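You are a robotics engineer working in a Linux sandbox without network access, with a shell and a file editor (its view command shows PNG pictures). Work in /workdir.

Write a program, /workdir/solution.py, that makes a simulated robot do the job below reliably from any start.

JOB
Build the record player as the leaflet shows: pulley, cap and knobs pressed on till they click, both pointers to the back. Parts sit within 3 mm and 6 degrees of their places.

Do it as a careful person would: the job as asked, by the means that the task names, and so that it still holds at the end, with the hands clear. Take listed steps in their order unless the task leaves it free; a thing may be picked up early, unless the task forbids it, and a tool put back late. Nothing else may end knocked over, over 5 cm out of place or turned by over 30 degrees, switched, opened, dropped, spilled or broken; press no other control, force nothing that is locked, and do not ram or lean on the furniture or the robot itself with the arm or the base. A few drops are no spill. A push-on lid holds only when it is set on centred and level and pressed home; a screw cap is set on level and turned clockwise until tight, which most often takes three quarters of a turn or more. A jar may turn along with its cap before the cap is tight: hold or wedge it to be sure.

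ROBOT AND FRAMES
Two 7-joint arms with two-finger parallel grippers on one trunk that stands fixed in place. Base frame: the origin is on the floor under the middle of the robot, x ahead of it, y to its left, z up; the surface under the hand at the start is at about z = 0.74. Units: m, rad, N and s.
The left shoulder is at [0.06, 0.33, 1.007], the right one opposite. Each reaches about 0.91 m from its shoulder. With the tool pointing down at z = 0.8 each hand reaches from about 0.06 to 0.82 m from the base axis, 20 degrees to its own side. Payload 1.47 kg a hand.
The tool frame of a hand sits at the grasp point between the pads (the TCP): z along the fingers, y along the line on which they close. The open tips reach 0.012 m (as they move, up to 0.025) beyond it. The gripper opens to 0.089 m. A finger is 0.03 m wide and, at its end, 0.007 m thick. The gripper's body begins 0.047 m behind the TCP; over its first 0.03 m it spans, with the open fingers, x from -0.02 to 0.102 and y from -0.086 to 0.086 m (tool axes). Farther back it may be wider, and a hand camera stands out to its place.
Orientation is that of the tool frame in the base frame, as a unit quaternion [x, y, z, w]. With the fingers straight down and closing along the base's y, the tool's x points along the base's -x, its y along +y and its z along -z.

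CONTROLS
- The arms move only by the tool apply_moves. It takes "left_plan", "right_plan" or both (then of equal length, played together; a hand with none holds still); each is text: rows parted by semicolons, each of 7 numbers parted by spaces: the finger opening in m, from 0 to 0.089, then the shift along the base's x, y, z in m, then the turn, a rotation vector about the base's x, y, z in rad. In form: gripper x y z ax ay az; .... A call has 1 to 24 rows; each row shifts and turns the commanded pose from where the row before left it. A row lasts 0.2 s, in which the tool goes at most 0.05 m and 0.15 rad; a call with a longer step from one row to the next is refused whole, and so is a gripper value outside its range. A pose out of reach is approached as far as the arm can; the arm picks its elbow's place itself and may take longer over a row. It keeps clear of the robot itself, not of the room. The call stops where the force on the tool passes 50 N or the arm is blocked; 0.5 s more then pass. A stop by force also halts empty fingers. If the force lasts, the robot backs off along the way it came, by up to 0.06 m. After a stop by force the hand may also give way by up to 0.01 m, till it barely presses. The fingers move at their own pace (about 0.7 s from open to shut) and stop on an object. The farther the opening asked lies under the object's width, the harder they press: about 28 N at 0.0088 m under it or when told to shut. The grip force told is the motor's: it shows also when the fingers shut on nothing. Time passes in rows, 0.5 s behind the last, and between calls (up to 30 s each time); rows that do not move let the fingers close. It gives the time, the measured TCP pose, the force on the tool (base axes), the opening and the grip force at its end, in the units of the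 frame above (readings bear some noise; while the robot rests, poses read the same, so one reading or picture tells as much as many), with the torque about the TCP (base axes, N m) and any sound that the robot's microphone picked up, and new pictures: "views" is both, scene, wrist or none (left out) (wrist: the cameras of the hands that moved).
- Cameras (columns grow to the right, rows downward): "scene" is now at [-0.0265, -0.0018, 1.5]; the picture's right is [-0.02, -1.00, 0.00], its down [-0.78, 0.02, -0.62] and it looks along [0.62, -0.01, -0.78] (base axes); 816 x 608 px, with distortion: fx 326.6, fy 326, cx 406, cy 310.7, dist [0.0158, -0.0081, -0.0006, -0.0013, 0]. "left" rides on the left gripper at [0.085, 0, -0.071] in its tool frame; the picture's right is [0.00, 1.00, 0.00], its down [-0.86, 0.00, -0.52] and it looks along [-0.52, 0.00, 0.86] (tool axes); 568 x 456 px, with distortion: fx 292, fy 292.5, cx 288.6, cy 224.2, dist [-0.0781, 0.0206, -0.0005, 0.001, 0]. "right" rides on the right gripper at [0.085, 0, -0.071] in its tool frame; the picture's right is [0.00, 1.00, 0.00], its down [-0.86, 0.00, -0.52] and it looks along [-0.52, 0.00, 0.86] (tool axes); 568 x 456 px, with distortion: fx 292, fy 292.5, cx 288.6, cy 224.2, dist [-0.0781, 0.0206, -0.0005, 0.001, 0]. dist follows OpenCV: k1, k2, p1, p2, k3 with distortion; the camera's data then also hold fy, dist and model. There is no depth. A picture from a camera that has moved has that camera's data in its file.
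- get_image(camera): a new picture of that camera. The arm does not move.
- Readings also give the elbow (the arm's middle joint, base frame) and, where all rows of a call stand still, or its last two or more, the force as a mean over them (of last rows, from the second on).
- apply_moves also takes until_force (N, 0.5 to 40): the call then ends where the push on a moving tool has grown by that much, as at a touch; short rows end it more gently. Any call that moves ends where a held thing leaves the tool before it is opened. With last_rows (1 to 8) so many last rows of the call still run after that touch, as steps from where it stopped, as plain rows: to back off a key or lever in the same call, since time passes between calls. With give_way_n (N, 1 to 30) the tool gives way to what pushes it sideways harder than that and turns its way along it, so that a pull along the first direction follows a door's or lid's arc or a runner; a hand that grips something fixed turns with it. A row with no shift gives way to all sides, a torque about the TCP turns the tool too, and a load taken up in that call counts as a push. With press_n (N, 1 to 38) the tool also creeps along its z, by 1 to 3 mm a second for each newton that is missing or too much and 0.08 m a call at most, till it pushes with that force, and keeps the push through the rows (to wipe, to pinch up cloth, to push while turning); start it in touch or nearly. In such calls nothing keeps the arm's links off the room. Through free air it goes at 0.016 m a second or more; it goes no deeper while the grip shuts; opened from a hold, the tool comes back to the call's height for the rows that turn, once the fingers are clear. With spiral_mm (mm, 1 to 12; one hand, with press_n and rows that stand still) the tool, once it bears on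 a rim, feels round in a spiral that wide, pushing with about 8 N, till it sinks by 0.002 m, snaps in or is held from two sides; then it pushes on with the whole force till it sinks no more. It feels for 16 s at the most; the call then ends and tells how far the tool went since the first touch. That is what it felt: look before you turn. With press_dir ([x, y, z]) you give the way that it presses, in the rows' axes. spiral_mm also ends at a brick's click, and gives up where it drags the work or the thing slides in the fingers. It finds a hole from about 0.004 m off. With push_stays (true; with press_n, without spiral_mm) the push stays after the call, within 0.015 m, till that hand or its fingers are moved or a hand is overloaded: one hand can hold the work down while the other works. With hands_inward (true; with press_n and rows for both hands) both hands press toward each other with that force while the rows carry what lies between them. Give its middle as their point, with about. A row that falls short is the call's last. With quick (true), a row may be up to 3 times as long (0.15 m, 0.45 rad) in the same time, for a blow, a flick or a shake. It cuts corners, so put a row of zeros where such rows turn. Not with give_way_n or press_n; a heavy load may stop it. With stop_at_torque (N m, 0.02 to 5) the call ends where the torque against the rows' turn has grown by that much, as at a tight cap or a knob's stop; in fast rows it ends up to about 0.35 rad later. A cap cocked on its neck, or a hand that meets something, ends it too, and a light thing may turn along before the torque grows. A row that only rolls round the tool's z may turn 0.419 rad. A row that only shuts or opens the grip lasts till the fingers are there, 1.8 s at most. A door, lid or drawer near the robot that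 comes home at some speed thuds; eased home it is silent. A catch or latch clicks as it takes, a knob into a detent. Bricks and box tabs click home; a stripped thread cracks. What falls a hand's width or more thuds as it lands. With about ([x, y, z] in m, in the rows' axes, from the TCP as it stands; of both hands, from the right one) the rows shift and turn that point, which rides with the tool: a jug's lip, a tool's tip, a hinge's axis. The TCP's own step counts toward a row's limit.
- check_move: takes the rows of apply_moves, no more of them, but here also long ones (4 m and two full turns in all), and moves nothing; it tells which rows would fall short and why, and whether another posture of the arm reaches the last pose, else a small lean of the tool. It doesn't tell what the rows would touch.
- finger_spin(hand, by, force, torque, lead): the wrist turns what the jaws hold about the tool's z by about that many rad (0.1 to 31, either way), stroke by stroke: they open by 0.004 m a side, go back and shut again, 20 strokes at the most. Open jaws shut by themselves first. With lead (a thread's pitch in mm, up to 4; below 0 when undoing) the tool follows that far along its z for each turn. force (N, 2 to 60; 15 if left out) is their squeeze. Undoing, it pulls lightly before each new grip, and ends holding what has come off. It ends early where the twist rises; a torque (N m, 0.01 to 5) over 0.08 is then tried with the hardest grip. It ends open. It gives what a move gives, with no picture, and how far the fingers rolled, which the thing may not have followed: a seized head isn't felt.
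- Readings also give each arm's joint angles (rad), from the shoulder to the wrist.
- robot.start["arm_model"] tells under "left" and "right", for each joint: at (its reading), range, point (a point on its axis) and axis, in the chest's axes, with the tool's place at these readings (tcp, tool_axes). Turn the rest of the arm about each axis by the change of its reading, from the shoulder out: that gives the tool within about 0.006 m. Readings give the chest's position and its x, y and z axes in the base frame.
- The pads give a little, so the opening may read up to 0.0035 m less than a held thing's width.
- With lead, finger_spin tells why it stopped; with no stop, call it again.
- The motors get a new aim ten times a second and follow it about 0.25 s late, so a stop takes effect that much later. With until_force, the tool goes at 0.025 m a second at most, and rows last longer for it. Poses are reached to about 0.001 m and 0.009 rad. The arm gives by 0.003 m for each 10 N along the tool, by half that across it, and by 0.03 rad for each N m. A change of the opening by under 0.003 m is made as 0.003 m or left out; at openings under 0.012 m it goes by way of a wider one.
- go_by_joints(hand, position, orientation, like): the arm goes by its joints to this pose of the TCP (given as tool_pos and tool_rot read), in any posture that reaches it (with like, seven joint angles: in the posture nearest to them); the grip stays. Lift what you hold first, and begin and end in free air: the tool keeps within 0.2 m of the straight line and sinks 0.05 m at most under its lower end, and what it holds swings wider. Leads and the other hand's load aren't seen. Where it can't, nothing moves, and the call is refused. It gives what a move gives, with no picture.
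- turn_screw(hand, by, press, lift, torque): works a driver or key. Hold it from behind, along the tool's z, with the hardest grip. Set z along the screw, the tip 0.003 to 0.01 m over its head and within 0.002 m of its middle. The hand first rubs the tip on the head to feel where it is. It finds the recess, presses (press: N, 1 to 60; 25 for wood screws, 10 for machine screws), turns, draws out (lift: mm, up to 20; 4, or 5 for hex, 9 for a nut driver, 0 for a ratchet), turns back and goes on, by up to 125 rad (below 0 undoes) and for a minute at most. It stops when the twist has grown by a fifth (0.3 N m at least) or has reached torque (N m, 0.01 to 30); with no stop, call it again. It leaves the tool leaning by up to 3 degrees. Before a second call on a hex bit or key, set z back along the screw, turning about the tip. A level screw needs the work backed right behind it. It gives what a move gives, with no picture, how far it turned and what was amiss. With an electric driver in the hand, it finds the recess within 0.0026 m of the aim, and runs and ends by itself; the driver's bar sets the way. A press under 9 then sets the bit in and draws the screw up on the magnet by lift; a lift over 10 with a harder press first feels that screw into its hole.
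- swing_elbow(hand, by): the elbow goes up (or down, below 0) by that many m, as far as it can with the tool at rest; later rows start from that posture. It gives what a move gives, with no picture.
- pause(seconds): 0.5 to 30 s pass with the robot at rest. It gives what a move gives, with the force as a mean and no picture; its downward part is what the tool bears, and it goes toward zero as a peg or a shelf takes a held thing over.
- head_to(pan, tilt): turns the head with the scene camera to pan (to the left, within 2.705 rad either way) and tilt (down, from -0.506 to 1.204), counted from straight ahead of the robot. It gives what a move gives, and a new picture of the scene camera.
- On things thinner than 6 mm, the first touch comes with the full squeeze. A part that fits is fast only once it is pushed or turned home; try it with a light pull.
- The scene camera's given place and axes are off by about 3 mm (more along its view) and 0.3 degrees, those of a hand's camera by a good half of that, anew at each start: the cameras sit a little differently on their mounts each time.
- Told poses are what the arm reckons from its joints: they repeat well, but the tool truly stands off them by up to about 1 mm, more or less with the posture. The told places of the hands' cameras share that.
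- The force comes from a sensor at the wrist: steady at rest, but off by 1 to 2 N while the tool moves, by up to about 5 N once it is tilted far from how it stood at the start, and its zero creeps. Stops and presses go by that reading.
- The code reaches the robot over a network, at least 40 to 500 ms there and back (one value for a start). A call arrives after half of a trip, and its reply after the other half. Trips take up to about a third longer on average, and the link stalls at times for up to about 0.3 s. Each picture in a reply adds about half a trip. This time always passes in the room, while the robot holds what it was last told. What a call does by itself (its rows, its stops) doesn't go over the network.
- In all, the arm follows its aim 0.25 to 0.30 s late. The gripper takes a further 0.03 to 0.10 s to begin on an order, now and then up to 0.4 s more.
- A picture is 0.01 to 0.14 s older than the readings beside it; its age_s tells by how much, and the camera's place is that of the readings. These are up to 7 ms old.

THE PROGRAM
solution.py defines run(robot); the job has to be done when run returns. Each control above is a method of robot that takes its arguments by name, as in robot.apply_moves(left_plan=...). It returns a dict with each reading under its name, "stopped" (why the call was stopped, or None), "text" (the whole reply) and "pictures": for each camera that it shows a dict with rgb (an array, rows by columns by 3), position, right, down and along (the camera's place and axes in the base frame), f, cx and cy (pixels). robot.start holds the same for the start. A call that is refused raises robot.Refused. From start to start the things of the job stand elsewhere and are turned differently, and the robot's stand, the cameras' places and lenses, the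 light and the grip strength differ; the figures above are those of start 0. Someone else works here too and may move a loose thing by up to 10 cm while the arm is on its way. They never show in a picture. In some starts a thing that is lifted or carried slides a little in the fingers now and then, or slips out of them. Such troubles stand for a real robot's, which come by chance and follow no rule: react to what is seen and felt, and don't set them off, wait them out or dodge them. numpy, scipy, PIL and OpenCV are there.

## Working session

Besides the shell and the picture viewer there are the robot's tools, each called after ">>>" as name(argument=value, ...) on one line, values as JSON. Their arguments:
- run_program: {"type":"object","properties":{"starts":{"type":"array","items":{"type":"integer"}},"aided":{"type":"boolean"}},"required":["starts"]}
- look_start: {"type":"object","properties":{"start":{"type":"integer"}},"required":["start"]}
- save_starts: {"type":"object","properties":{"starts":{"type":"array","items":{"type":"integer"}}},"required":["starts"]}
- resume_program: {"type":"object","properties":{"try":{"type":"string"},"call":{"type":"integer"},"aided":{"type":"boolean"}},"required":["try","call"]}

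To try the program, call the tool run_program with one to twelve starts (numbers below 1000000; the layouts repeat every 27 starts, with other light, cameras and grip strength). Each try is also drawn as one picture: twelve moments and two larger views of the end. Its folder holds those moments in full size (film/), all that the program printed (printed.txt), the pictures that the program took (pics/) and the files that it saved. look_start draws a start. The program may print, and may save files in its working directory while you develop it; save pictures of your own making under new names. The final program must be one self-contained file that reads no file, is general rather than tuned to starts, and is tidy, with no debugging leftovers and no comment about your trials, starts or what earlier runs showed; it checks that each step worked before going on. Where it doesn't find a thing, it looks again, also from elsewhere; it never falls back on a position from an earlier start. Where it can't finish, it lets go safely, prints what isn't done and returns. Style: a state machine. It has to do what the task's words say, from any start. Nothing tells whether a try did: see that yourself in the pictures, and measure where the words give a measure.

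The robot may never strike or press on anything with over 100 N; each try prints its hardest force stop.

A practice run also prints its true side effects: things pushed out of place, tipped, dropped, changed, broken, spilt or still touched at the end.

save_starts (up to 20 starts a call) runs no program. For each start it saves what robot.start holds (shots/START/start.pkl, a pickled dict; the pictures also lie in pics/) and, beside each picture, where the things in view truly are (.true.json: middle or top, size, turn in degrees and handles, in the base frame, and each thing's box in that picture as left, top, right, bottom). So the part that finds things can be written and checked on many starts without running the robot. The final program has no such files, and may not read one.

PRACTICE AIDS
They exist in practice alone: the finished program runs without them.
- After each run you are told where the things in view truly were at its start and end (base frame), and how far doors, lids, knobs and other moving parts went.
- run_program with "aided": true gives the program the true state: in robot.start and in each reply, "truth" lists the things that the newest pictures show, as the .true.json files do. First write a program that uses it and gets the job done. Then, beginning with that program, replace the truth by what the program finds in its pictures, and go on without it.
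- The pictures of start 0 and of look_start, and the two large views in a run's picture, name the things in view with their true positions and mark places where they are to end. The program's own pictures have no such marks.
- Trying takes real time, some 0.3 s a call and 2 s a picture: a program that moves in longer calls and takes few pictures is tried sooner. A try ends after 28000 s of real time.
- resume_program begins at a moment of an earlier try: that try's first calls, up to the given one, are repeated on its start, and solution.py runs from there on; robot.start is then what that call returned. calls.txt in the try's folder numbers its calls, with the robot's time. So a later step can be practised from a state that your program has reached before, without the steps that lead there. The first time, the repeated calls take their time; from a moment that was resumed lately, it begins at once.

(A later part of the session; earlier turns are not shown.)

```bash
cd /workdir; cat > tab.py <<'E'
import json,pickle
for s in range(29):
    T={}
    for c in ['scene','left','right']:
        for t in json.load(open(f'shots/{s}/pics/000_{c}.true.json'))['things']:
            T[(t['name'],tuple(t['centre']))]=t
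    d=pickle.load(open(f'shots/{s}/start.pkl','rb'))
    print('== start',s,d['left_tool_pos'],d['right_tool_pos'],d['head pan, tilt'],d['chest position'], d['pictures']['scene']['rgb'].shape, d['pictures']['scene']['f'], d['pictures']['left']['f'])
    for k in sorted(T):
        t=T[k]; print('  %-22s'%t['name'],t['centre'],t['size'],t['yaw'],t['tilt'],t['foot_top_z'], {a:b for a,b in t.items() if a not in ('name','centre','size','yaw','tilt','foot_top_z','box')} or '')
E
python3 tab.py
```

```text
== start 0 [0.4788, 0.1064, 1.0172] [0.3995, -0.2337, 1.0932] [-0.024, 0.901] [-0.0001, 0.0001, 1.0069] (608, 816, 3) 326.6 292.0
  counterweight          [0.707, -0.384, 0.747] [0.022, 0.021, 0.015] 171.0 0 [0.74, 0.755] 
  grey job board         [0.597, 0.025, 0.759] [0.78, 0.34, 0.039] -90.0 0 [0.74, 0.779] 
  idler cap              [0.471, 0.07, 0.756] [0.014, 0.014, 0.01] 110.0 0 [0.751, 0.76] 
  idler wheel            [0.417, -0.118, 0.752] [0.042, 0.042, 0.009] -177.0 21 [0.74, 0.764] 
  motor pulley           [0.442, 0.131, 0.757] [0.013, 0.013, 0.018] 86.0 90 [0.751, 0.764] 
  pickup arm             [0.583, -0.359, 0.757] [0.031, 0.2, 0.025] -49.0 7 [0.733, 0.782] 
  platter                [0.674, 0.316, 0.77] [0.17, 0.17, 0.038] 45.0 0 [0.751, 0.789] 
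  pointer knob           [0.436, -0.024, 0.76] [0.022, 0.022, 0.018] -15.0 0 [0.751, 0.769] 
  pointer knob           [0.472, 0.24, 0.76] [0.022, 0.022, 0.018] -86.0 0 [0.751, 0.769] 
  record player plinth   [0.627, 0.025, 0.804] [0.28, 0.22, 0.106] -90.0 0 [0.751, 0.857] 
== start 1 [0.4135, 0.2082, 1.0879] [0.3589, -0.157, 1.0885] [0.112, 0.913] [-0.0001, -0.0, 1.0069] (608, 816, 3) 402.3 292.0
  counterweight          [0.542, -0.144, 0.758] [0.022, 0.021, 0.015] -31.0 0 [0.751, 0.766] 
  grey job board         [0.597, 0.125, 0.759] [0.78, 0.34, 0.039] -90.0 0 [0.74, 0.779] 
  idler cap              [0.703, -0.154, 0.756] [0.014, 0.014, 0.01] 162.0 0 [0.751, 0.76] 
  idler wheel            [0.716, -0.057, 0.755] [0.042, 0.042, 0.009] 148.0 0 [0.751, 0.76] 
  motor pulley           [0.751, -0.314, 0.746] [0.013, 0.013, 0.018] 32.0 90 [0.74, 0.753] 
  pickup arm             [0.452, -0.078, 0.761] [0.031, 0.2, 0.025] -159.0 3 [0.744, 0.778] 
  platter                [0.685, 0.451, 0.77] [0.17, 0.17, 0.038] -67.0 0 [0.751, 0.789] 
  pointer knob           [0.414, 0.286, 0.753] [0.022, 0.022, 0.018] 103.0 37 [0.739, 0.767] 
  pointer knob           [0.547, 0.462, 0.76] [0.022, 0.022, 0.018] 166.0 0 [0.751, 0.769] 
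  record player plinth   [0.627, 0.125, 0.804] [0.28, 0.22, 0.106] -90.0 0 [0.751, 0.857] 
== start 2 [0.3831, 0.0798, 1.0641] [0.3924, -0.2447, 1.0755] [-0.052, 0.892] [-0.0001, -0.0001, 1.007] (608, 816, 3) 401.6 292.0
  counterweight          [0.747, -0.298, 0.758] [0.022, 0.021, 0.015] 83.0 0 [0.751, 0.766] 
  grey job board         [0.647, 0.075, 0.759] [0.78, 0.34, 0.039] -90.0 0 [0.74, 0.779] 
  idler cap              [0.66, -0.174, 0.756] [0.014, 0.014, 0.01] 179.0 0 [0.751, 0.76] 
  idler wheel            [0.772, -0.148, 0.755] [0.042, 0.042, 0.009] 116.0 0 [0.751, 0.76] 
  motor pulley           [0.456, -0.072, 0.746] [0.013, 0.013, 0.018] 40.0 90 [0.74, 0.753] 
  pickup arm             [0.678, -0.307, 0.754] [0.031, 0.2, 0.025] -171.0 2 [0.739, 0.77] 
  platter                [0.77, 0.317, 0.77] [0.17, 0.17, 0.038] 93.0 0 [0.751, 0.789] 
  pointer knob           [0.458, 0.176, 0.751] [0.022, 0.022, 0.018] -96.0 86 [0.735, 0.767] 
  pointer knob           [0.496, 0.083, 0.76] [0.022, 0.022, 0.018] 134.0 0 [0.751, 0.769] 
  record player plinth   [0.677, 0.075, 0.804] [0.28, 0.22, 0.106] -90.0 0 [0.751, 0.857] 
== start 3 [0.4496, 0.1098, 1.0306] [0.4107, -0.213, 1.0883] [0.037, 0.845] [0.0002, -0.0, 1.0071] (608, 816, 3) 354.4 292.0
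  counterweight          [0.721, -0.4, 0.747] [0.022, 0.021, 0.015] 65.0 0 [0.74, 0.755] 
  grey job board         [0.647, 0.025, 0.759] [0.78, 0.34, 0.039] -90.0 0 [0.74, 0.779] 
  idler cap              [0.67, -0.431, 0.745] [0.014, 0.014, 0.01] 133.0 0 [0.74, 0.749] 
  idler wheel            [0.528, -0.1, 0.755] [0.042, 0.042, 0.009] -5.0 0 [0.751, 0.76] 
  motor pulley           [0.493, -0.154, 0.757] [0.013, 0.013, 0.018] -61.0 90 [0.751, 0.764] 
  pickup arm             [0.594, -0.301, 0.761] [0.031, 0.2, 0.025] -179.0 3 [0.744, 0.778] 
  platter                [0.699, 0.383, 0.77] [0.17, 0.17, 0.038] -81.0 0 [0.751, 0.789] 
  pointer knob           [0.542, 0.217, 0.76] [0.022, 0.022, 0.018] 25.0 0 [0.751, 0.769] 
  pointer knob           [0.689, 0.222, 0.76] [0.022, 0.022, 0.018] 60.0 0 [0.751, 0.769] 
  record player plinth   [0.677, 0.025, 0.804] [0.28, 0.22, 0.106] -90.0 0 [0.751, 0.857] 
== start 4 [0.3866, 0.0578, 1.0685] [0.3702, -0.3483, 1.1171] [-0.002, 0.902] [-0.0001, 0.0001, 1.0069] (608, 816, 3) 432.6 292.0
  counterweight          [0.679, -0.296, 0.758] [0.022, 0.021, 0.015] -130.0 0 [0.751, 0.766] 
  grey job board         [0.597, -0.025, 0.759] [0.78, 0.34, 0.039] -90.0 0 [0.74, 0.779] 
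  idler cap              [0.686, -0.331, 0.756] [0.014, 0.014, 0.01] -7.0 0 [0.751, 0.76] 
  idler wheel            [0.435, -0.225, 0.755] [0.042, 0.042, 0.009] -110.0 0 [0.751, 0.76] 
  motor pulley           [0.51, -0.473, 0.746] [0.013, 0.013, 0.018] 20.0 90 [0.74, 0.753] 
  pickup arm             [0.703, -0.358, 0.761] [0.031, 0.2, 0.025] -80.0 3 [0.744, 0.778] 
  platter                [0.581, 0.314, 0.77] [0.17, 0.17, 0.038] -151.0 0 [0.751, 0.789] 
  pointer knob           [0.437, 0.217, 0.76] [0.022, 0.022, 0.018] 166.0 0 [0.751, 0.769] 
  pointer knob           [0.479, 0.018, 0.76] [0.022, 0.022, 0.018] 128.0 0 [0.751, 0.769] 
  record player plinth   [0.627, -0.025, 0.804] [0.28, 0.22, 0.106] -90.0 0 [0.751, 0.857] 
== start 5 [0.3811, 0.0911, 1.0843] [0.4022, -0.2299, 1.0389] [0.101, 0.873] [0.0001, -0.0, 1.007] (608, 816, 3) 428.3 292.0
  counterweight          [0.766, -0.192, 0.758] [0.022, 0.021, 0.015] -123.0 0 [0.751, 0.766] 
  grey job board         [0.647, -0.025, 0.759] [0.78, 0.34, 0.039] -90.0 0 [0.74, 0.779] 
  idler cap              [0.499, -0.246, 0.756] [0.014, 0.014, 0.01] -66.0 0 [0.751, 0.76] 
  idler wheel            [0.689, -0.288, 0.755] [0.042, 0.042, 0.009] -63.0 0 [0.751, 0.76] 
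  motor pulley           [0.522, 0.092, 0.757] [0.013, 0.013, 0.018] -21.0 90 [0.751, 0.764] 
  pickup arm             [0.76, -0.285, 0.764] [0.031, 0.2, 0.025] -86.0 1 [0.75, 0.778] 
  platter                [0.66, 0.313, 0.77] [0.17, 0.17, 0.038] -152.0 0 [0.751, 0.789] 
  pointer knob           [0.455, 0.006, 0.749] [0.022, 0.022, 0.018] -107.0 0 [0.74, 0.758] 
  pointer knob           [0.482, 0.241, 0.76] [0.022, 0.022, 0.018] 137.0 0 [0.751, 0.769] 
  record player plinth   [0.677, -0.025, 0.804] [0.28, 0.22, 0.106] -90.0 0 [0.751, 0.857] 
== start 6 [0.3937, 0.2442, 1.1026] [0.3765, -0.1067, 1.1237] [0.244, 0.888] [0.0001, 0.0001, 1.007] (608, 816, 3) 346.2 292.0
  counterweight          [0.634, -0.182, 0.758] [0.022, 0.021, 0.015] -11.0 0 [0.751, 0.766] 
  idler cap              [0.525, 0.215, 0.756] [0.014, 0.014, 0.01] 80.0 0 [0.751, 0.76] 
  idler wheel            [0.485, -0.023, 0.755] [0.042, 0.042, 0.009] -126.0 0 [0.751, 0.76] 
  motor pulley           [0.565, -0.197, 0.757] [0.013, 0.013, 0.018] -139.0 90 [0.751, 0.764] 
  pickup arm             [0.516, 0.045, 0.761] [0.031, 0.2, 0.025] -173.0 3 [0.744, 0.778] 
  platter                [0.717, 0.451, 0.77] [0.17, 0.17, 0.038] 66.0 0 [0.751, 0.789] 
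  pointer knob           [0.458, 0.256, 0.749] [0.022, 0.022, 0.018] 163.0 0 [0.74, 0.758] 
  pointer knob           [0.499, 0.425, 0.76] [0.022, 0.022, 0.018] -38.0 0 [0.751, 0.769] 
  record player plinth   [0.677, 0.125, 0.804] [0.28, 0.22, 0.106] -90.0 0 [0.751, 0.857] 
== start 7 [0.3623, 0.1497, 1.0813] [0.4351, -0.2311, 1.0511] [0.269, 1.051] [-0.0001, 0.0001, 1.0071] (608, 816, 3) 324.5 292.0
  counterweight          [0.518, -0.141, 0.758] [0.022, 0.021, 0.015] -88.0 0 [0.751, 0.766] 
  grey job board         [0.397, 0.125, 0.759] [0.78, 0.34, 0.039] -90.0 0 [0.74, 0.779] 
  idler cap              [0.519, -0.075, 0.756] [0.014, 0.014, 0.01] 122.0 0 [0.751, 0.76] 
  idler wheel            [0.455, -0.198, 0.755] [0.042, 0.042, 0.009] 8.0 0 [0.751, 0.76] 
  motor pulley           [0.293, 0.124, 0.757] [0.013, 0.013, 0.018] 117.0 90 [0.751, 0.764] 
  pickup arm             [0.338, -0.204, 0.761] [0.031, 0.2, 0.025] -139.0 3 [0.744, 0.778] 
  platter                [0.461, 0.476, 0.77] [0.17, 0.17, 0.038] 124.0 0 [0.751, 0.789] 
  pointer knob           [0.235, 0.204, 0.76] [0.022, 0.022, 0.018] 35.0 0 [0.751, 0.769] 
  pointer knob           [0.24, 0.061, 0.76] [0.022, 0.022, 0.018] 31.0 0 [0.751, 0.769] 
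  record player plinth   [0.427, 0.125, 0.804] [0.28, 0.22, 0.106] -90.0 0 [0.751, 0.857] 
== start 8 [0.4136, 0.2084, 1.0504] [0.4469, -0.1199, 1.025] [0.141, 0.78] [0.0001, 0.0, 1.0071] (608, 816, 3) 370.9 292.0
  counterweight          [0.615, -0.06, 0.758] [0.022, 0.021, 0.015] 18.0 0 [0.751, 0.766] 
  grey job board         [0.597, 0.175, 0.759] [0.78, 0.34, 0.039] -90.0 0 [0.74, 0.779] 
  idler cap              [0.751, -0.01, 0.756] [0.014, 0.014, 0.01] 8.0 0 [0.751, 0.76] 
  idler wheel            [0.432, -0.043, 0.755] [0.042, 0.042, 0.009] -20.0 0 [0.751, 0.76] 
  motor pulley           [0.539, -0.073, 0.757] [0.013, 0.013, 0.018] 21.0 90 [0.751, 0.764] 
  pickup arm             [0.661, -0.234, 0.754] [0.031, 0.2, 0.025] 127.0 2 [0.739, 0.77] 
  platter                [0.612, 0.488, 0.77] [0.17, 0.17, 0.038] 146.0 0 [0.751, 0.789] 
  pointer knob           [0.443, 0.462, 0.76] [0.022, 0.022, 0.018] 138.0 0 [0.751, 0.769] 
  pointer knob           [0.455, 0.252, 0.76] [0.022, 0.022, 0.018] -159.0 0 [0.751, 0.769] 
  record player plinth   [0.627, 0.175, 0.804] [0.28, 0.22, 0.106] -90.0 0 [0.751, 0.857] 
== start 9 [0.3748, 0.1149, 1.095] [0.4082, -0.2189, 1.0727] [0.063, 0.881] [0.0002, -0.0001, 1.007] (608, 816, 3) 361.0 292.0
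  counterweight          [0.52, -0.206, 0.758] [0.022, 0.021, 0.015] -74.0 0 [0.751, 0.766] 
  idler cap              [0.512, -0.246, 0.756] [0.014, 0.014, 0.01] -4.0 0 [0.751, 0.76] 
  idler wheel            [0.805, -0.417, 0.744] [0.042, 0.042, 0.009] -163.0 0 [0.74, 0.749] 
  motor pulley           [0.486, -0.147, 0.757] [0.013, 0.013, 0.018] -124.0 90 [0.751, 0.764] 
  pickup arm             [0.563, -0.299, 0.761] [0.031, 0.2, 0.025] 122.0 3 [0.744, 0.778] 
  platter                [0.739, 0.336, 0.77] [0.17, 0.17, 0.038] -9.0 0 [0.751, 0.789] 
  pointer knob           [0.467, 0.269, 0.751] [0.022, 0.022, 0.018] 90.0 90 [0.736, 0.766] 
  pointer knob           [0.503, -0.016, 0.76] [0.022, 0.022, 0.018] -152.0 0 [0.751, 0.769] 
  record player plinth   [0.677, 0.025, 0.804] [0.28, 0.22, 0.106] -90.0 0 [0.751, 0.857] 
== start 10 [0.4117, 0.2114, 1.0852] [0.4391, -0.1476, 1.0531] [0.122, 0.899] [-0.0, 0.0, 1.007] (608, 816, 3) 338.1 292.0
  counterweight          [0.443, -0.096, 0.758] [0.022, 0.021, 0.015] -21.0 0 [0.751, 0.766] 
  grey job board         [0.597, 0.125, 0.759] [0.78, 0.34, 0.039] -90.0 0 [0.74, 0.779] 
  idler cap              [0.69, -0.095, 0.756] [0.014, 0.014, 0.01] -45.0 0 [0.751, 0.76] 
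  idler wheel            [0.423, 0.099, 0.754] [0.042, 0.042, 0.009] 32.0 28 [0.736, 0.771] 
  motor pulley           [0.488, -0.021, 0.757] [0.013, 0.013, 0.018] -110.0 90 [0.751, 0.764] 
  pickup arm             [0.626, -0.292, 0.75] [0.031, 0.2, 0.025] 82.0 3 [0.733, 0.767] 
  platter                [0.719, 0.468, 0.77] [0.17, 0.17, 0.038] 92.0 0 [0.751, 0.789] 
  pointer knob           [0.455, 0.49, 0.76] [0.022, 0.022, 0.018] 81.0 0 [0.751, 0.769] 
  pointer knob           [0.485, 0.081, 0.76] [0.022, 0.022, 0.018] 113.0 0 [0.751, 0.769] 
  record player plinth   [0.627, 0.125, 0.804] [0.28, 0.22, 0.106] -90.0 0 [0.751, 0.857] 
== start 11 [0.3717, 0.1225, 1.1121] [0.4134, -0.2081, 1.0174] [0.131, 0.838] [-0.0001, -0.0001, 1.007] (608, 816, 3) 402.2 292.0
  counterweight          [0.585, -0.103, 0.758] [0.022, 0.021, 0.015] -173.0 0 [0.751, 0.766] 
  idler cap              [0.536, 0.195, 0.756] [0.014, 0.014, 0.01] -143.0 0 [0.751, 0.76] 
  idler wheel            [0.679, -0.325, 0.744] [0.042, 0.042, 0.009] 5.0 0 [0.74, 0.749] 
  motor pulley           [0.505, -0.054, 0.746] [0.013, 0.013, 0.018] -106.0 90 [0.74, 0.753] 
  pickup arm             [0.751, -0.221, 0.757] [0.031, 0.2, 0.025] 0.0 7 [0.733, 0.782] 
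  platter                [0.781, 0.434, 0.77] [0.17, 0.17, 0.038] 143.0 0 [0.751, 0.789] 
  pointer knob           [0.513, 0.425, 0.749] [0.022, 0.022, 0.018] -48.0 0 [0.74, 0.758] 
  pointer knob           [0.601, 0.454, 0.76] [0.022, 0.022, 0.018] 140.0 0 [0.751, 0.769] 
== start 12 [0.3416, 0.1919, 1.1075] [0.3692, -0.1306, 1.096] [0.195, 0.941] [-0.0003, -0.0001, 1.0069] (608, 816, 3) 339.5 292.0
  counterweight          [0.368, -0.14, 0.758] [0.022, 0.021, 0.015] 3.0 0 [0.751, 0.766] 
  grey job board         [0.497, 0.125, 0.759] [0.78, 0.34, 0.039] -90.0 0 [0.74, 0.779] 
  idler cap              [0.322, 0.118, 0.747] [0.014, 0.014, 0.01] -94.0 86 [0.737, 0.757] 
  idler wheel            [0.514, -0.081, 0.755] [0.042, 0.042, 0.009] -96.0 0 [0.751, 0.76] 
  motor pulley           [0.392, -0.013, 0.757] [0.013, 0.013, 0.018] -118.0 90 [0.751, 0.764] 
  pickup arm             [0.412, -0.199, 0.761] [0.031, 0.2, 0.025] -178.0 3 [0.744, 0.778] 
  platter                [0.555, 0.491, 0.77] [0.17, 0.17, 0.038] -149.0 0 [0.751, 0.789] 
  pointer knob           [0.485, 0.333, 0.76] [0.022, 0.022, 0.018] -27.0 0 [0.751, 0.769] 
  pointer knob           [0.549, 0.303, 0.76] [0.022, 0.022, 0.018] -40.0 0 [0.751, 0.769] 
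  record player plinth   [0.527, 0.125, 0.804] [0.28, 0.22, 0.106] -90.0 0 [0.751, 0.857] 
== start 13 [0.4032, 0.2275, 1.0481] [0.4449, -0.1284, 1.0276] [0.155, 0.845] [-0.0, -0.0002, 1.0072] (608, 816, 3) 416.6 292.0
  counterweight          [0.542, -0.017, 0.758] [0.022, 0.021, 0.015] -102.0 0 [0.751, 0.766] 
  grey job board         [0.647, 0.175, 0.759] [0.78, 0.34, 0.039] -90.0 0 [0.74, 0.779] 
  idler cap              [0.622, -0.075, 0.756] [0.014, 0.014, 0.01] 149.0 0 [0.751, 0.76] 
  idler wheel            [0.768, -0.016, 0.755] [0.042, 0.042, 0.009] -68.0 0 [0.751, 0.76] 
  motor pulley           [0.658, -0.034, 0.757] [0.013, 0.013, 0.018] -102.0 90 [0.751, 0.764] 
  pickup arm             [0.619, -0.156, 0.761] [0.031, 0.2, 0.025] 100.0 3 [0.744, 0.778] 
  platter                [0.684, 0.521, 0.77] [0.17, 0.17, 0.038] -89.0 0 [0.751, 0.789] 
  pointer knob           [0.496, 0.34, 0.76] [0.022, 0.022, 0.018] 93.0 0 [0.751, 0.769] 
  pointer knob           [0.499, 0.231, 0.76] [0.022, 0.022, 0.018] -110.0 0 [0.751, 0.769] 
  record player plinth   [0.677, 0.175, 0.804] [0.28, 0.22, 0.106] -90.0 0 [0.751, 0.857] 
== start 14 [0.4126, 0.2114, 1.0443] [0.4515, -0.1001, 1.0167] [0.375, 0.998] [-0.0002, -0.0001, 1.0071] (608, 816, 3) 325.5 292.0
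  counterweight          [0.216, 0.146, 0.753] [0.022, 0.021, 0.015] -36.0 45 [0.738, 0.768] 
  grey job board         [0.397, 0.225, 0.759] [0.78, 0.34, 0.039] -90.0 0 [0.74, 0.779] 
  idler cap              [0.231, 0.256, 0.756] [0.014, 0.014, 0.01] -47.0 0 [0.751, 0.76] 
  idler wheel            [0.427, 0.004, 0.755] [0.042, 0.042, 0.009] -167.0 0 [0.751, 0.76] 
  motor pulley           [0.488, 0.056, 0.757] [0.013, 0.013, 0.018] 70.0 90 [0.751, 0.764] 
  pickup arm             [0.468, -0.166, 0.757] [0.031, 0.2, 0.025] -70.0 7 [0.733, 0.782] 
  platter                [0.478, 0.52, 0.77] [0.17, 0.17, 0.038] 51.0 0 [0.751, 0.789] 
< truncated lines 159-160 >
...0.022, 0.022, 0.018] -161.0 0 [0.751, 0.769] 
  record player leaflet  [0.795, 0.19, 0.873] [0.42, 0.193, 0.265] -106.0 0 [0.74, 1.005] 
  record player plinth   [0.427, 0.225, 0.804] [0.28, 0.22, 0.106] -90.0 0 [0.751, 0.857] 
== start 15 [0.4524, 0.0965, 1.0176] [0.4599, -0.3591, 1.0484] [0.073, 0.942] [0.0002, 0.0, 1.007] (608, 816, 3) 401.7 292.0
  counterweight          [0.382, -0.072, 0.758] [0.022, 0.021, 0.015] 73.0 0 [0.751, 0.766] 
  grey job board         [0.547, 0.075, 0.759] [0.78, 0.34, 0.039] -90.0 0 [0.74, 0.779] 
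  idler cap              [0.614, -0.214, 0.756] [0.014, 0.014, 0.01] 110.0 0 [0.751, 0.76] 
  idler wheel            [0.499, -0.355, 0.744] [0.042, 0.042, 0.009] 150.0 0 [0.74, 0.749] 
  motor pulley           [0.428, -0.216, 0.757] [0.013, 0.013, 0.018] 149.0 90 [0.751, 0.764] 
  pickup arm             [0.628, -0.332, 0.757] [0.031, 0.2, 0.025] 36.0 7 [0.733, 0.782] 
  platter                [0.629, 0.448, 0.77] [0.17, 0.17, 0.038] -78.0 0 [0.751, 0.789] 
  pointer knob           [0.394, 0.114, 0.76] [0.022, 0.022, 0.018] 179.0 0 [0.751, 0.769] 
  pointer knob           [0.403, 0.373, 0.76] [0.022, 0.022, 0.018] 19.0 0 [0.751, 0.769] 
  record player plinth   [0.577, 0.075, 0.804] [0.28, 0.22, 0.106] -90.0 0 [0.751, 0.857] 
== start 16 [0.4423, 0.1358, 1.0372] [0.4184, -0.1983, 1.0343] [0.152, 0.955] [0.0, 0.0001, 1.0072] (608, 816, 3) 364.1 292.0
  counterweight          [0.556, -0.145, 0.758] [0.022, 0.021, 0.015] -35.0 0 [0.751, 0.766] 
  grey job board         [0.547, 0.075, 0.759] [0.78, 0.34, 0.039] -90.0 0 [0.74, 0.779] 
  idler cap              [0.428, -0.061, 0.756] [0.014, 0.014, 0.01] -100.0 0 [0.751, 0.76] 
  idler wheel            [0.723, -0.367, 0.744] [0.042, 0.042, 0.009] -40.0 0 [0.74, 0.749] 
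  motor pulley           [0.402, 0.006, 0.757] [0.013, 0.013, 0.018] -62.0 90 [0.751, 0.764] 
  pickup arm             [0.447, -0.257, 0.761] [0.031, 0.2, 0.025] -126.0 3 [0.744, 0.778] 
  platter                [0.612, 0.35, 0.77] [0.17, 0.17, 0.038] -90.0 0 [0.751, 0.789] 
  pointer knob           [0.393, 0.302, 0.76] [0.022, 0.022, 0.018] -116.0 0 [0.751, 0.769] 
  pointer knob           [0.457, 0.463, 0.76] [0.022, 0.022, 0.018] -168.0 0 [0.751, 0.769] 
  record player plinth   [0.577, 0.075, 0.804] [0.28, 0.22, 0.106] -90.0 0 [0.751, 0.857] 
== start 17 [0.3721, 0.275, 1.1198] [0.3884, -0.0499, 1.1214] [0.213, 0.939] [0.0001, -0.0, 1.0072] (608, 816, 3) 322.7 292.0
  counterweight          [0.403, -0.068, 0.758] [0.022, 0.021, 0.015] -171.0 0 [0.751, 0.766] 
  grey job board         [0.547, 0.175, 0.759] [0.78, 0.34, 0.039] -90.0 0 [0.74, 0.779] 
  idler cap              [0.423, 0.184, 0.756] [0.014, 0.014, 0.01] 129.0 0 [0.751, 0.76] 
  idler wheel            [0.385, 0.078, 0.755] [0.042, 0.042, 0.009] 70.0 0 [0.751, 0.76] 
  motor pulley           [0.383, 0.182, 0.757] [0.013, 0.013, 0.018] 118.0 90 [0.751, 0.764] 
  pickup arm             [0.605, -0.212, 0.754] [0.031, 0.2, 0.025] 134.0 2 [0.739, 0.77] 
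  platter                [0.67, 0.493, 0.77] [0.17, 0.17, 0.038] 177.0 0 [0.751, 0.789] 
  pointer knob           [0.383, 0.388, 0.76] [0.022, 0.022, 0.018] 110.0 0 [0.751, 0.769] 
  pointer knob           [0.435, 0.537, 0.76] [0.022, 0.022, 0.018] -144.0 0 [0.751, 0.769] 
  record player plinth   [0.577, 0.175, 0.804] [0.28, 0.22, 0.106] -90.0 0 [0.751, 0.857] 
== start 18 [0.3741, 0.1152, 1.1147] [0.4134, -0.2081, 1.0811] [0.15, 0.941] [0.0001, -0.0, 1.0071] (608, 816, 3) 328.3 292.0
  counterweight          [0.559, -0.268, 0.758] [0.022, 0.021, 0.015] 165.0 0 [0.751, 0.766] 
  grey job board         [0.497, 0.025, 0.759] [0.78, 0.34, 0.039] -90.0 0 [0.74, 0.779] 
  idler cap              [0.354, 0.125, 0.756] [0.014, 0.014, 0.01] -9.0 0 [0.751, 0.76] 
  idler wheel            [0.539, -0.152, 0.755] [0.042, 0.042, 0.009] 5.0 0 [0.751, 0.76] 
  motor pulley           [0.397, -0.227, 0.757] [0.013, 0.013, 0.018] 165.0 90 [0.751, 0.764] 
  pickup arm             [0.453, -0.234, 0.761] [0.031, 0.2, 0.025] 174.0 3 [0.744, 0.778] 
  platter                [0.571, 0.398, 0.77] [0.17, 0.17, 0.038] -158.0 0 [0.751, 0.789] 
  pointer knob           [0.333, 0.085, 0.76] [0.022, 0.022, 0.018] -80.0 0 [0.751, 0.769] 
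  pointer knob           [0.449, 0.211, 0.76] [0.022, 0.022, 0.018] -176.0 0 [0.751, 0.769] 
  record player plinth   [0.527, 0.025, 0.804] [0.28, 0.22, 0.106] -90.0 0 [0.751, 0.857] 
== start 19 [0.3827, 0.0827, 1.0795] [0.4075, -0.2195, 1.0667] [0.021, 0.913] [-0.0, 0.0001, 1.007] (608, 816, 3) 373.7 292.0
  counterweight          [0.461, 0.024, 0.747] [0.022, 0.021, 0.015] -149.0 0 [0.74, 0.755] 
  grey job board         [0.647, 0.125, 0.759] [0.78, 0.34, 0.039] -90.0 0 [0.74, 0.779] 
  idler cap              [0.734, -0.137, 0.756] [0.014, 0.014, 0.01] 80.0 0 [0.751, 0.76] 
  idler wheel            [0.657, -0.128, 0.755] [0.042, 0.042, 0.009] -58.0 0 [0.751, 0.76] 
  motor pulley           [0.771, -0.345, 0.746] [0.013, 0.013, 0.018] -24.0 90 [0.74, 0.753] 
  pickup arm             [0.507, -0.17, 0.761] [0.031, 0.2, 0.025] 8.0 3 [0.744, 0.778] 
  platter                [0.693, 0.371, 0.77] [0.17, 0.17, 0.038] 6.0 0 [0.751, 0.789] 
  pointer knob           [0.462, 0.409, 0.749] [0.022, 0.022, 0.018] -128.0 0 [0.74, 0.758] 
  pointer knob           [0.502, 0.128, 0.76] [0.022, 0.022, 0.018] -138.0 0 [0.751, 0.769] 
  record player plinth   [0.677, 0.125, 0.804] [0.28, 0.22, 0.106] -90.0 0 [0.751, 0.857] 
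== start 20 [0.4574, 0.0721, 1.0333] [0.4493, -0.4567, 1.044] [-0.016, 0.918] [-0.0, -0.0001, 1.007] (608, 816, 3) 361.7 292.0
  counterweight          [0.674, -0.222, 0.758] [0.022, 0.021, 0.015] 81.0 0 [0.751, 0.766] 
  grey job board         [0.547, -0.025, 0.759] [0.78, 0.34, 0.039] -90.0 0 [0.74, 0.779] 
  idler cap              [0.42, 0.056, 0.756] [0.014, 0.014, 0.01] 10.0 0 [0.751, 0.76] 
  idler wheel            [0.372, -0.249, 0.753] [0.042, 0.042, 0.009] -90.0 26 [0.74, 0.767] 
  motor pulley           [0.428, -0.285, 0.757] [0.013, 0.013, 0.018] -71.0 90 [0.751, 0.764] 
  pickup arm             [0.627, -0.427, 0.754] [0.031, 0.2, 0.025] -116.0 2 [0.739, 0.77] 
  platter                [0.62, 0.346, 0.77] [0.17, 0.17, 0.038] 104.0 0 [0.751, 0.789] 
  pointer knob           [0.527, 0.215, 0.76] [0.022, 0.022, 0.018] -149.0 0 [0.751, 0.769] 
  pointer knob           [0.575, 0.205, 0.76] [0.022, 0.022, 0.018] 57.0 0 [0.751, 0.769] 
  record player plinth   [0.577, -0.025, 0.804] [0.28, 0.22, 0.106] -90.0 0 [0.751, 0.857] 
== start 21 [0.4285, 0.1748, 1.0781] [0.3534, -0.1687, 1.1098] [-0.01, 0.82] [-0.0001, 0.0, 1.0071] (608, 816, 3) 422.0 292.0
  counterweight          [0.617, -0.145, 0.758] [0.022, 0.021, 0.015] -31.0 0 [0.751, 0.766] 
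  grey job board         [0.647, 0.025, 0.759] [0.78, 0.34, 0.039] -90.0 0 [0.74, 0.779] 
  idler cap              [0.502, -0.265, 0.756] [0.014, 0.014, 0.01] 176.0 0 [0.751, 0.76] 
  idler wheel            [0.475, -0.036, 0.755] [0.042, 0.042, 0.009] -23.0 30 [0.737, 0.773] 
  motor pulley           [0.461, 0.058, 0.746] [0.013, 0.013, 0.018] 11.0 90 [0.74, 0.753] 
  pickup arm             [0.747, -0.337, 0.76] [0.031, 0.2, 0.025] 173.0 84 [0.738, 0.782] 
  platter                [0.716, 0.363, 0.77] [0.17, 0.17, 0.038] 26.0 0 [0.751, 0.789] 
  pointer knob           [0.458, 0.253, 0.749] [0.022, 0.022, 0.018] 165.0 0 [0.74, 0.758] 
  pointer knob           [0.603, 0.201, 0.76] [0.022, 0.022, 0.018] -13.0 0 [0.751, 0.769] 
  record player plinth   [0.677, 0.025, 0.804] [0.28, 0.22, 0.106] -90.0 0 [0.751, 0.857] 
== start 22 [0.3918, 0.2463, 1.0933] [0.3734, -0.1188, 1.0842] [0.131, 0.876] [0.0001, 0.0001, 1.0069] (608, 816, 3) 346.6 292.0
  counterweight          [0.72, -0.286, 0.75] [0.022, 0.021, 0.015] -175.0 90 [0.736, 0.765] 
  grey job board         [0.647, 0.125, 0.759] [0.78, 0.34, 0.039] -90.0 0 [0.74, 0.779] 
  idler cap              [0.5, -0.108, 0.756] [0.014, 0.014, 0.01] -15.0 0 [0.751, 0.76] 
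  idler wheel            [0.486, -0.035, 0.755] [0.042, 0.042, 0.009] 135.0 0 [0.751, 0.76] 
  motor pulley           [0.726, -0.051, 0.757] [0.013, 0.013, 0.018] -72.0 90 [0.751, 0.764] 
  pickup arm             [0.581, -0.269, 0.754] [0.031, 0.2, 0.025] -106.0 2 [0.739, 0.77] 
  platter                [0.765, 0.399, 0.77] [0.17, 0.17, 0.038] 139.0 0 [0.751, 0.789] 
  pointer knob           [0.462, 0.445, 0.749] [0.022, 0.022, 0.018] 48.0 0 [0.74, 0.758] 
  pointer knob           [0.503, 0.493, 0.76] [0.022, 0.022, 0.018] -14.0 0 [0.751, 0.769] 
  record player plinth   [0.677, 0.125, 0.804] [0.28, 0.22, 0.106] -90.0 0 [0.751, 0.857] 
== start 23 [0.4624, 0.0188, 1.0244] [0.4669, -0.3976, 1.086] [-0.072, 1.021] [0.0, 0.0, 1.0072] (608, 816, 3) 403.3 292.0
  counterweight          [0.547, -0.429, 0.75] [0.022, 0.021, 0.015] 3.0 90 [0.737, 0.764] 
  grey job board         [0.447, -0.025, 0.759] [0.78, 0.34, 0.039] -90.0 0 [0.74, 0.779] 
  idler cap              [0.308, 0.045, 0.756] [0.014, 0.014, 0.01] -6.0 0 [0.751, 0.76] 
  idler wheel            [0.601, -0.227, 0.755] [0.042, 0.042, 0.009] -16.0 0 [0.751, 0.76] 
  motor pulley           [0.551, -0.273, 0.757] [0.013, 0.013, 0.018] 152.0 90 [0.751, 0.764] 
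  pickup arm             [0.347, -0.377, 0.761] [0.031, 0.2, 0.025] 66.0 3 [0.744, 0.778] 
  platter                [0.491, 0.308, 0.77] [0.17, 0.17, 0.038] -77.0 0 [0.751, 0.789] 
  pointer knob           [0.263, 0.128, 0.751] [0.022, 0.022, 0.018] 91.0 90 [0.736, 0.766] 
  pointer knob           [0.309, 0.28, 0.76] [0.022, 0.022, 0.018] -19.0 0 [0.751, 0.769] 
  record player leaflet  [0.807, -0.04, 0.873] [0.42, 0.193, 0.265] -96.0 0 [0.74, 1.005] 
  record player plinth   [0.477, -0.025, 0.804] [0.28, 0.22, 0.106] -90.0 0 [0.751, 0.857] 
== start 24 [0.4429, 0.1342, 1.0334] [0.4716, -0.3029, 1.0463] [0.187, 0.969] [0.0001, 0.0, 1.007] (608, 816, 3) 409.3 292.0
  counterweight          [0.357, 0.12, 0.75] [0.022, 0.021, 0.015] -94.0 90 [0.736, 0.765] 
  grey job board         [0.547, 0.125, 0.759] [0.78, 0.34, 0.039] -90.0 0 [0.74, 0.779] 
  idler cap              [0.617, -0.178, 0.756] [0.014, 0.014, 0.01] 10.0 0 [0.751, 0.76] 
  idler wheel            [0.374, -0.022, 0.754] [0.042, 0.042, 0.009] -109.0 29 [0.737, 0.772] 
  motor pulley           [0.622, -0.253, 0.757] [0.013, 0.013, 0.018] -22.0 90 [0.751, 0.764] 
  pickup arm             [0.465, -0.271, 0.754] [0.031, 0.2, 0.025] -113.0 41 [0.734, 0.775] 
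  platter                [0.63, 0.476, 0.77] [0.17, 0.17, 0.038] -56.0 0 [0.751, 0.789] 
  pointer knob           [0.388, 0.458, 0.76] [0.022, 0.022, 0.018] 153.0 0 [0.751, 0.769] 
  pointer knob           [0.422, 0.126, 0.76] [0.022, 0.022, 0.018] 177.0 0 [0.751, 0.769] 
  record player plinth   [0.577, 0.125, 0.804] [0.28, 0.22, 0.106] -90.0 0 [0.751, 0.857] 
== start 25 [0.3652, 0.1416, 1.1054] [0.3575, -0.1595, 1.1184] [0.15, 0.897] [-0.0, -0.0002, 1.007] (608, 816, 3) 397.0 292.0
  counterweight          [0.437, -0.204, 0.758] [0.022, 0.021, 0.015] 168.0 0 [0.751, 0.766] 
  grey job board         [0.597, 0.075, 0.759] [0.78, 0.34, 0.039] -90.0 0 [0.74, 0.779] 
  idler cap              [0.526, -0.102, 0.756] [0.014, 0.014, 0.01] -19.0 0 [0.751, 0.76] 
  idler wheel            [0.737, -0.14, 0.755] [0.042, 0.042, 0.009] -49.0 0 [0.751, 0.76] 
  motor pulley           [0.77, -0.346, 0.746] [0.013, 0.013, 0.018] 158.0 90 [0.74, 0.753] 
  pickup arm             [0.657, -0.108, 0.761] [0.031, 0.2, 0.025] 95.0 3 [0.744, 0.778] 
  platter                [0.636, 0.457, 0.77] [0.17, 0.17, 0.038] -4.0 0 [0.751, 0.789] 
  pointer knob           [0.432, 0.071, 0.76] [0.022, 0.022, 0.018] 108.0 0 [0.751, 0.769] 
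  pointer knob           [0.462, 0.307, 0.76] [0.022, 0.022, 0.018] 28.0 0 [0.751, 0.769] 
  record player plinth   [0.627, 0.075, 0.804] [0.28, 0.22, 0.106] -90.0 0 [0.751, 0.857] 
== start 26 [0.4975, 0.0977, 1.0421] [0.3931, -0.3077, 1.059] [0.026, 0.906] [0.0001, 0.0, 1.0071] (608, 816, 3) 326.2 292.0
  counterweight          [0.484, -0.068, 0.758] [0.022, 0.021, 0.015] -4.0 0 [0.751, 0.766] 
  grey job board         [0.597, 0.025, 0.759] [0.78, 0.34, 0.039] -90.0 0 [0.74, 0.779] 
  idler cap              [0.726, -0.236, 0.756] [0.014, 0.014, 0.01] 134.0 0 [0.751, 0.76] 
  idler wheel            [0.437, -0.157, 0.755] [0.042, 0.042, 0.009] 6.0 0 [0.751, 0.76] 
  motor pulley           [0.526, -0.197, 0.757] [0.013, 0.013, 0.018] 14.0 90 [0.751, 0.764] 
  pickup arm             [0.633, -0.416, 0.753] [0.031, 0.2, 0.025] 53.0 7 [0.732, 0.774] 
  platter                [0.637, 0.377, 0.77] [0.17, 0.17, 0.038] 168.0 0 [0.751, 0.789] 
  pointer knob           [0.412, 0.007, 0.749] [0.022, 0.022, 0.018] -153.0 0 [0.74, 0.758] 
  pointer knob           [0.418, 0.212, 0.751] [0.022, 0.022, 0.018] -93.0 88 [0.735, 0.767] 
  record player plinth   [0.627, 0.025, 0.804] [0.28, 0.22, 0.106] -90.0 0 [0.751, 0.857] 
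== start 27 [0.4357, 0.1571, 1.0369] [0.4079, -0.2188, 1.0673] [-0.017, 0.908] [-0.0, -0.0001, 1.007] (608, 816, 3) 363.5 292.0
  counterweight          [0.707, -0.384, 0.747] [0.022, 0.021, 0.015] 171.0 0 [0.74, 0.755] 
  grey job board         [0.597, 0.025, 0.759] [0.78, 0.34, 0.039] -90.0 0 [0.74, 0.779] 
  idler cap              [0.471, 0.07, 0.756] [0.014, 0.014, 0.01] 110.0 0 [0.751, 0.76] 
  idler wheel            [0.417, -0.118, 0.752] [0.042, 0.042, 0.009] -177.0 21 [0.74, 0.764] 
  motor pulley           [0.442, 0.131, 0.757] [0.013, 0.013, 0.018] 86.0 90 [0.751, 0.764] 
  pickup arm             [0.583, -0.359, 0.757] [0.031, 0.2, 0.025] -49.0 7 [0.733, 0.782] 
  platter                [0.674, 0.316, 0.77] [0.17, 0.17, 0.038] 45.0 0 [0.751, 0.789] 
  pointer knob           [0.436, -0.024, 0.76] [0.022, 0.022, 0.018] -15.0 0 [0.751, 0.769] 
  pointer knob           [0.472, 0.24, 0.76] [0.022, 0.022, 0.018] -86.0 0 [0.751, 0.769] 
  record player plinth   [0.627, 0.025, 0.804] [0.28, 0.22, 0.106] -90.0 0 [0.751, 0.857] 
== start 28 [0.349, 0.1778, 1.1045] [0.3624, -0.1484, 1.1135] [0.133, 0.906] [-0.0, -0.0, 1.0068] (608, 816, 3) 338.8 292.0
  counterweight          [0.542, -0.144, 0.758] [0.022, 0.021, 0.015] -31.0 0 [0.751, 0.766] 
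  grey job board         [0.597, 0.125, 0.759] [0.78, 0.34, 0.039] -90.0 0 [0.74, 0.779] 
  idler cap              [0.703, -0.154, 0.756] [0.014, 0.014, 0.01] 162.0 0 [0.751, 0.76] 
  idler wheel            [0.716, -0.057, 0.755] [0.042, 0.042, 0.009] 148.0 0 [0.751, 0.76] 
  motor pulley           [0.751, -0.314, 0.746] [0.013, 0.013, 0.018] 32.0 90 [0.74, 0.753] 
  pickup arm             [0.452, -0.078, 0.761] [0.031, 0.2, 0.025] -159.0 3 [0.744, 0.778] 
  platter                [0.685, 0.451, 0.77] [0.17, 0.17, 0.038] -67.0 0 [0.751, 0.789] 
  pointer knob           [0.414, 0.286, 0.753] [0.022, 0.022, 0.018] 103.0 37 [0.739, 0.767] 
  pointer knob           [0.547, 0.462, 0.76] [0.022, 0.022, 0.018] 166.0 0 [0.751, 0.769] 
  record player plinth   [0.627, 0.125, 0.804] [0.28, 0.22, 0.106] -90.0 0 [0.751, 0.857] 
```

```bash
cd /workdir; mkdir -p v; python3 -c "
from PIL import Image
ims=[Image.open(f'shots/{s}/pics/000_scene.png') for s in (4,14,23,13)]
W=Image.new('RGB',(1632,1216))
for i,im in enumerate(ims): W.paste(im,((i%2)*816,(i//2)*608))
W.save('v/a.png')
"
```

```text
(no output)
```

View /workdir/v/a.png

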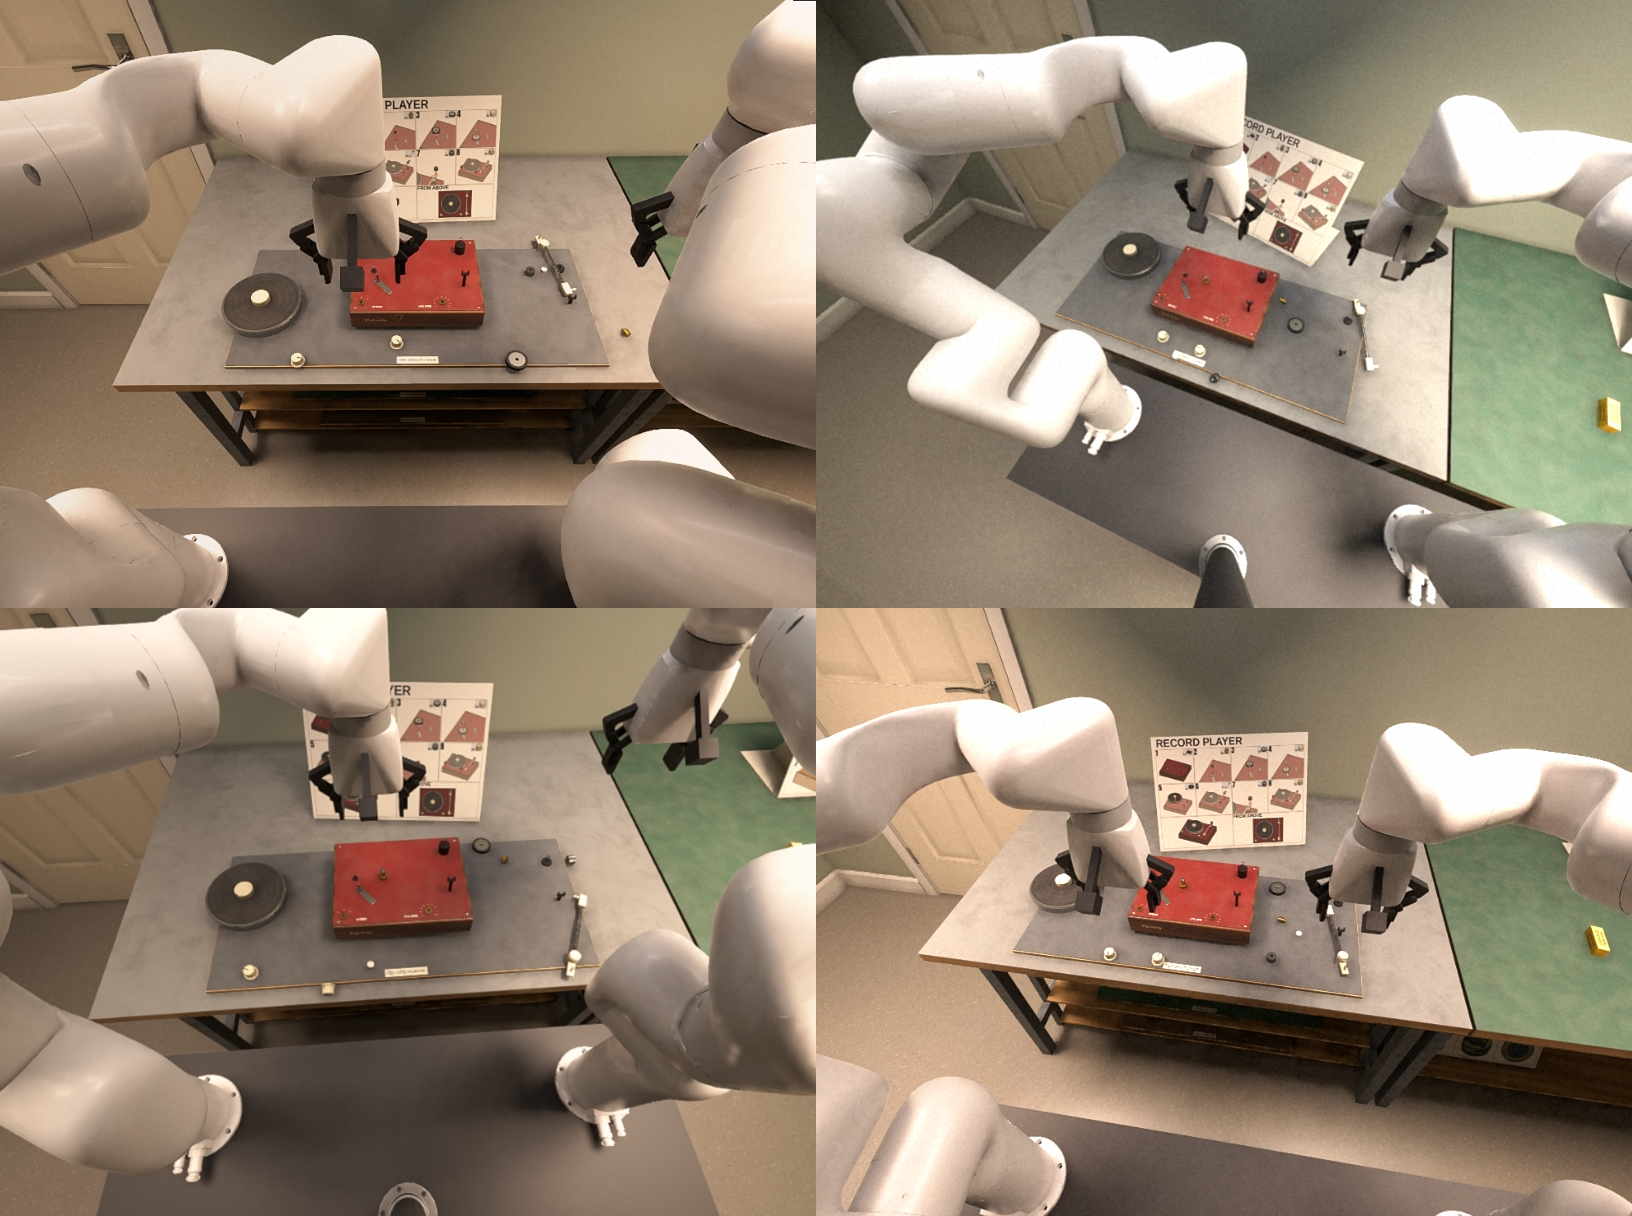

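```bash
cd /workdir; cat > xlib.py <<'E'
import numpy as np, pickle, os
from scipy.spatial.transform import Rotation as Rot
from PIL import Image
DOWN=np.array([[-1.,0,0],[0,1,0],[0,0,-1]])
CAM_P=np.array([0.085,0,-0.071])
CAM_R=np.array([[0,1,0],[-0.8565,0,-0.5162],[-0.5162,0,0.8565]]).T  # columns right, down, along
def rz(a): return Rot.from_rotvec([0,0,a]).as_matrix()
def ry(a): return Rot.from_rotvec([0,a,0]).as_matrix()
def rx(a): return Rot.from_rotvec([a,0,0]).as_matrix()
class X:
    def __init__(s,robot):
        s.r=robot; s.last=robot.start; s.w={h:min(0.089,s.last[h+'_width']) for h in('left','right')}; s.n=0
    def pose(s,h):
        return np.array(s.last[h+'_tool_pos']),Rot.from_quat(s.last[h+'_tool_rot']).as_matrix()
    def go(s,h,p,R=None,w=None,step=0.04,turn=0.14,**kw):
        p0,R0=s.pose(h)
        if R is None: R=R0
        if w is not None: s.w[h]=w
        d=np.array(p)-p0; rv=Rot.from_matrix(R@R0.T).as_rotvec()
        n=max(1,int(np.ceil(max(np.linalg.norm(d)/step,np.linalg.norm(rv)/turn))))
        row='%.4f '%s.w[h]+' '.join('%.6f'%v for v in list(d/n)+list(rv/n))
        while n>0:
            k=min(n,24); n-=k
            s.last=s.r.apply_moves(**{h+'_plan':';'.join([row]*k)},**kw)
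            if s.last['stopped']: print('stopped',s.last['stopped']); break
        p1,R1=s.pose(h)
        e=np.linalg.norm(p1-p); a=Rot.from_matrix(R@R1.T).magnitude()
        if (e>0.003 or a>0.03) and not kw: print('short',h,np.round(p,3),e,a, s.last['text'][:300])
        return s.last
    def rows(s,h,rows,**kw):
        s.w[h]=rows[-1][0]
        s.last=s.r.apply_moves(**{h+'_plan':';'.join(' '.join('%.6f'%v for v in r) for r in rows)},**kw)
        return s.last
    def grip(s,h,w):
        return s.rows(h,[[w,0,0,0,0,0,0]])
    def cam_to(s,h,target,dist,R):
        along=R@CAM_R[:,2]
        c=np.array(target)-along*dist
        return s.go(h,c-R@CAM_P,R)
    def shot(s,cam,name=None):
        r=s.r.get_image(camera=cam)
        p=r['pictures'][cam]; s.n+=1
        name=name or 'p%02d'%s.n
        d=dict(p); d['reading']={k:v for k,v in s.last.items() if k not in('pictures',)}; d['truth']=r.get('truth')
        pickle.dump(d,open(name+'.pkl','wb'))
        return p
E
cat > e1.py <<'E'
def run(robot):
    x=X(robot)
    print(robot.start.get('truth'))
    x.go('left',[0.35,0.35,1.1],DOWN)
    R=ry(-np.radians(35))@DOWN
    h='right'
    x.go(h,[0.45,-0.1,1.05],R)
    x.cam_to(h,[0.76,-0.04,0.89],0.33,R); x.shot(h)
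    print(x.last['text'])
    for z,xx in((0.95,0.775),(0.87,0.75)):
        for y in (0.09,-0.04,-0.17):
            x.cam_to(h,[xx,y,z],0.19,R); x.shot(h)
E
cat xlib.py e1.py > solution.py
```

```text
(no output)
```

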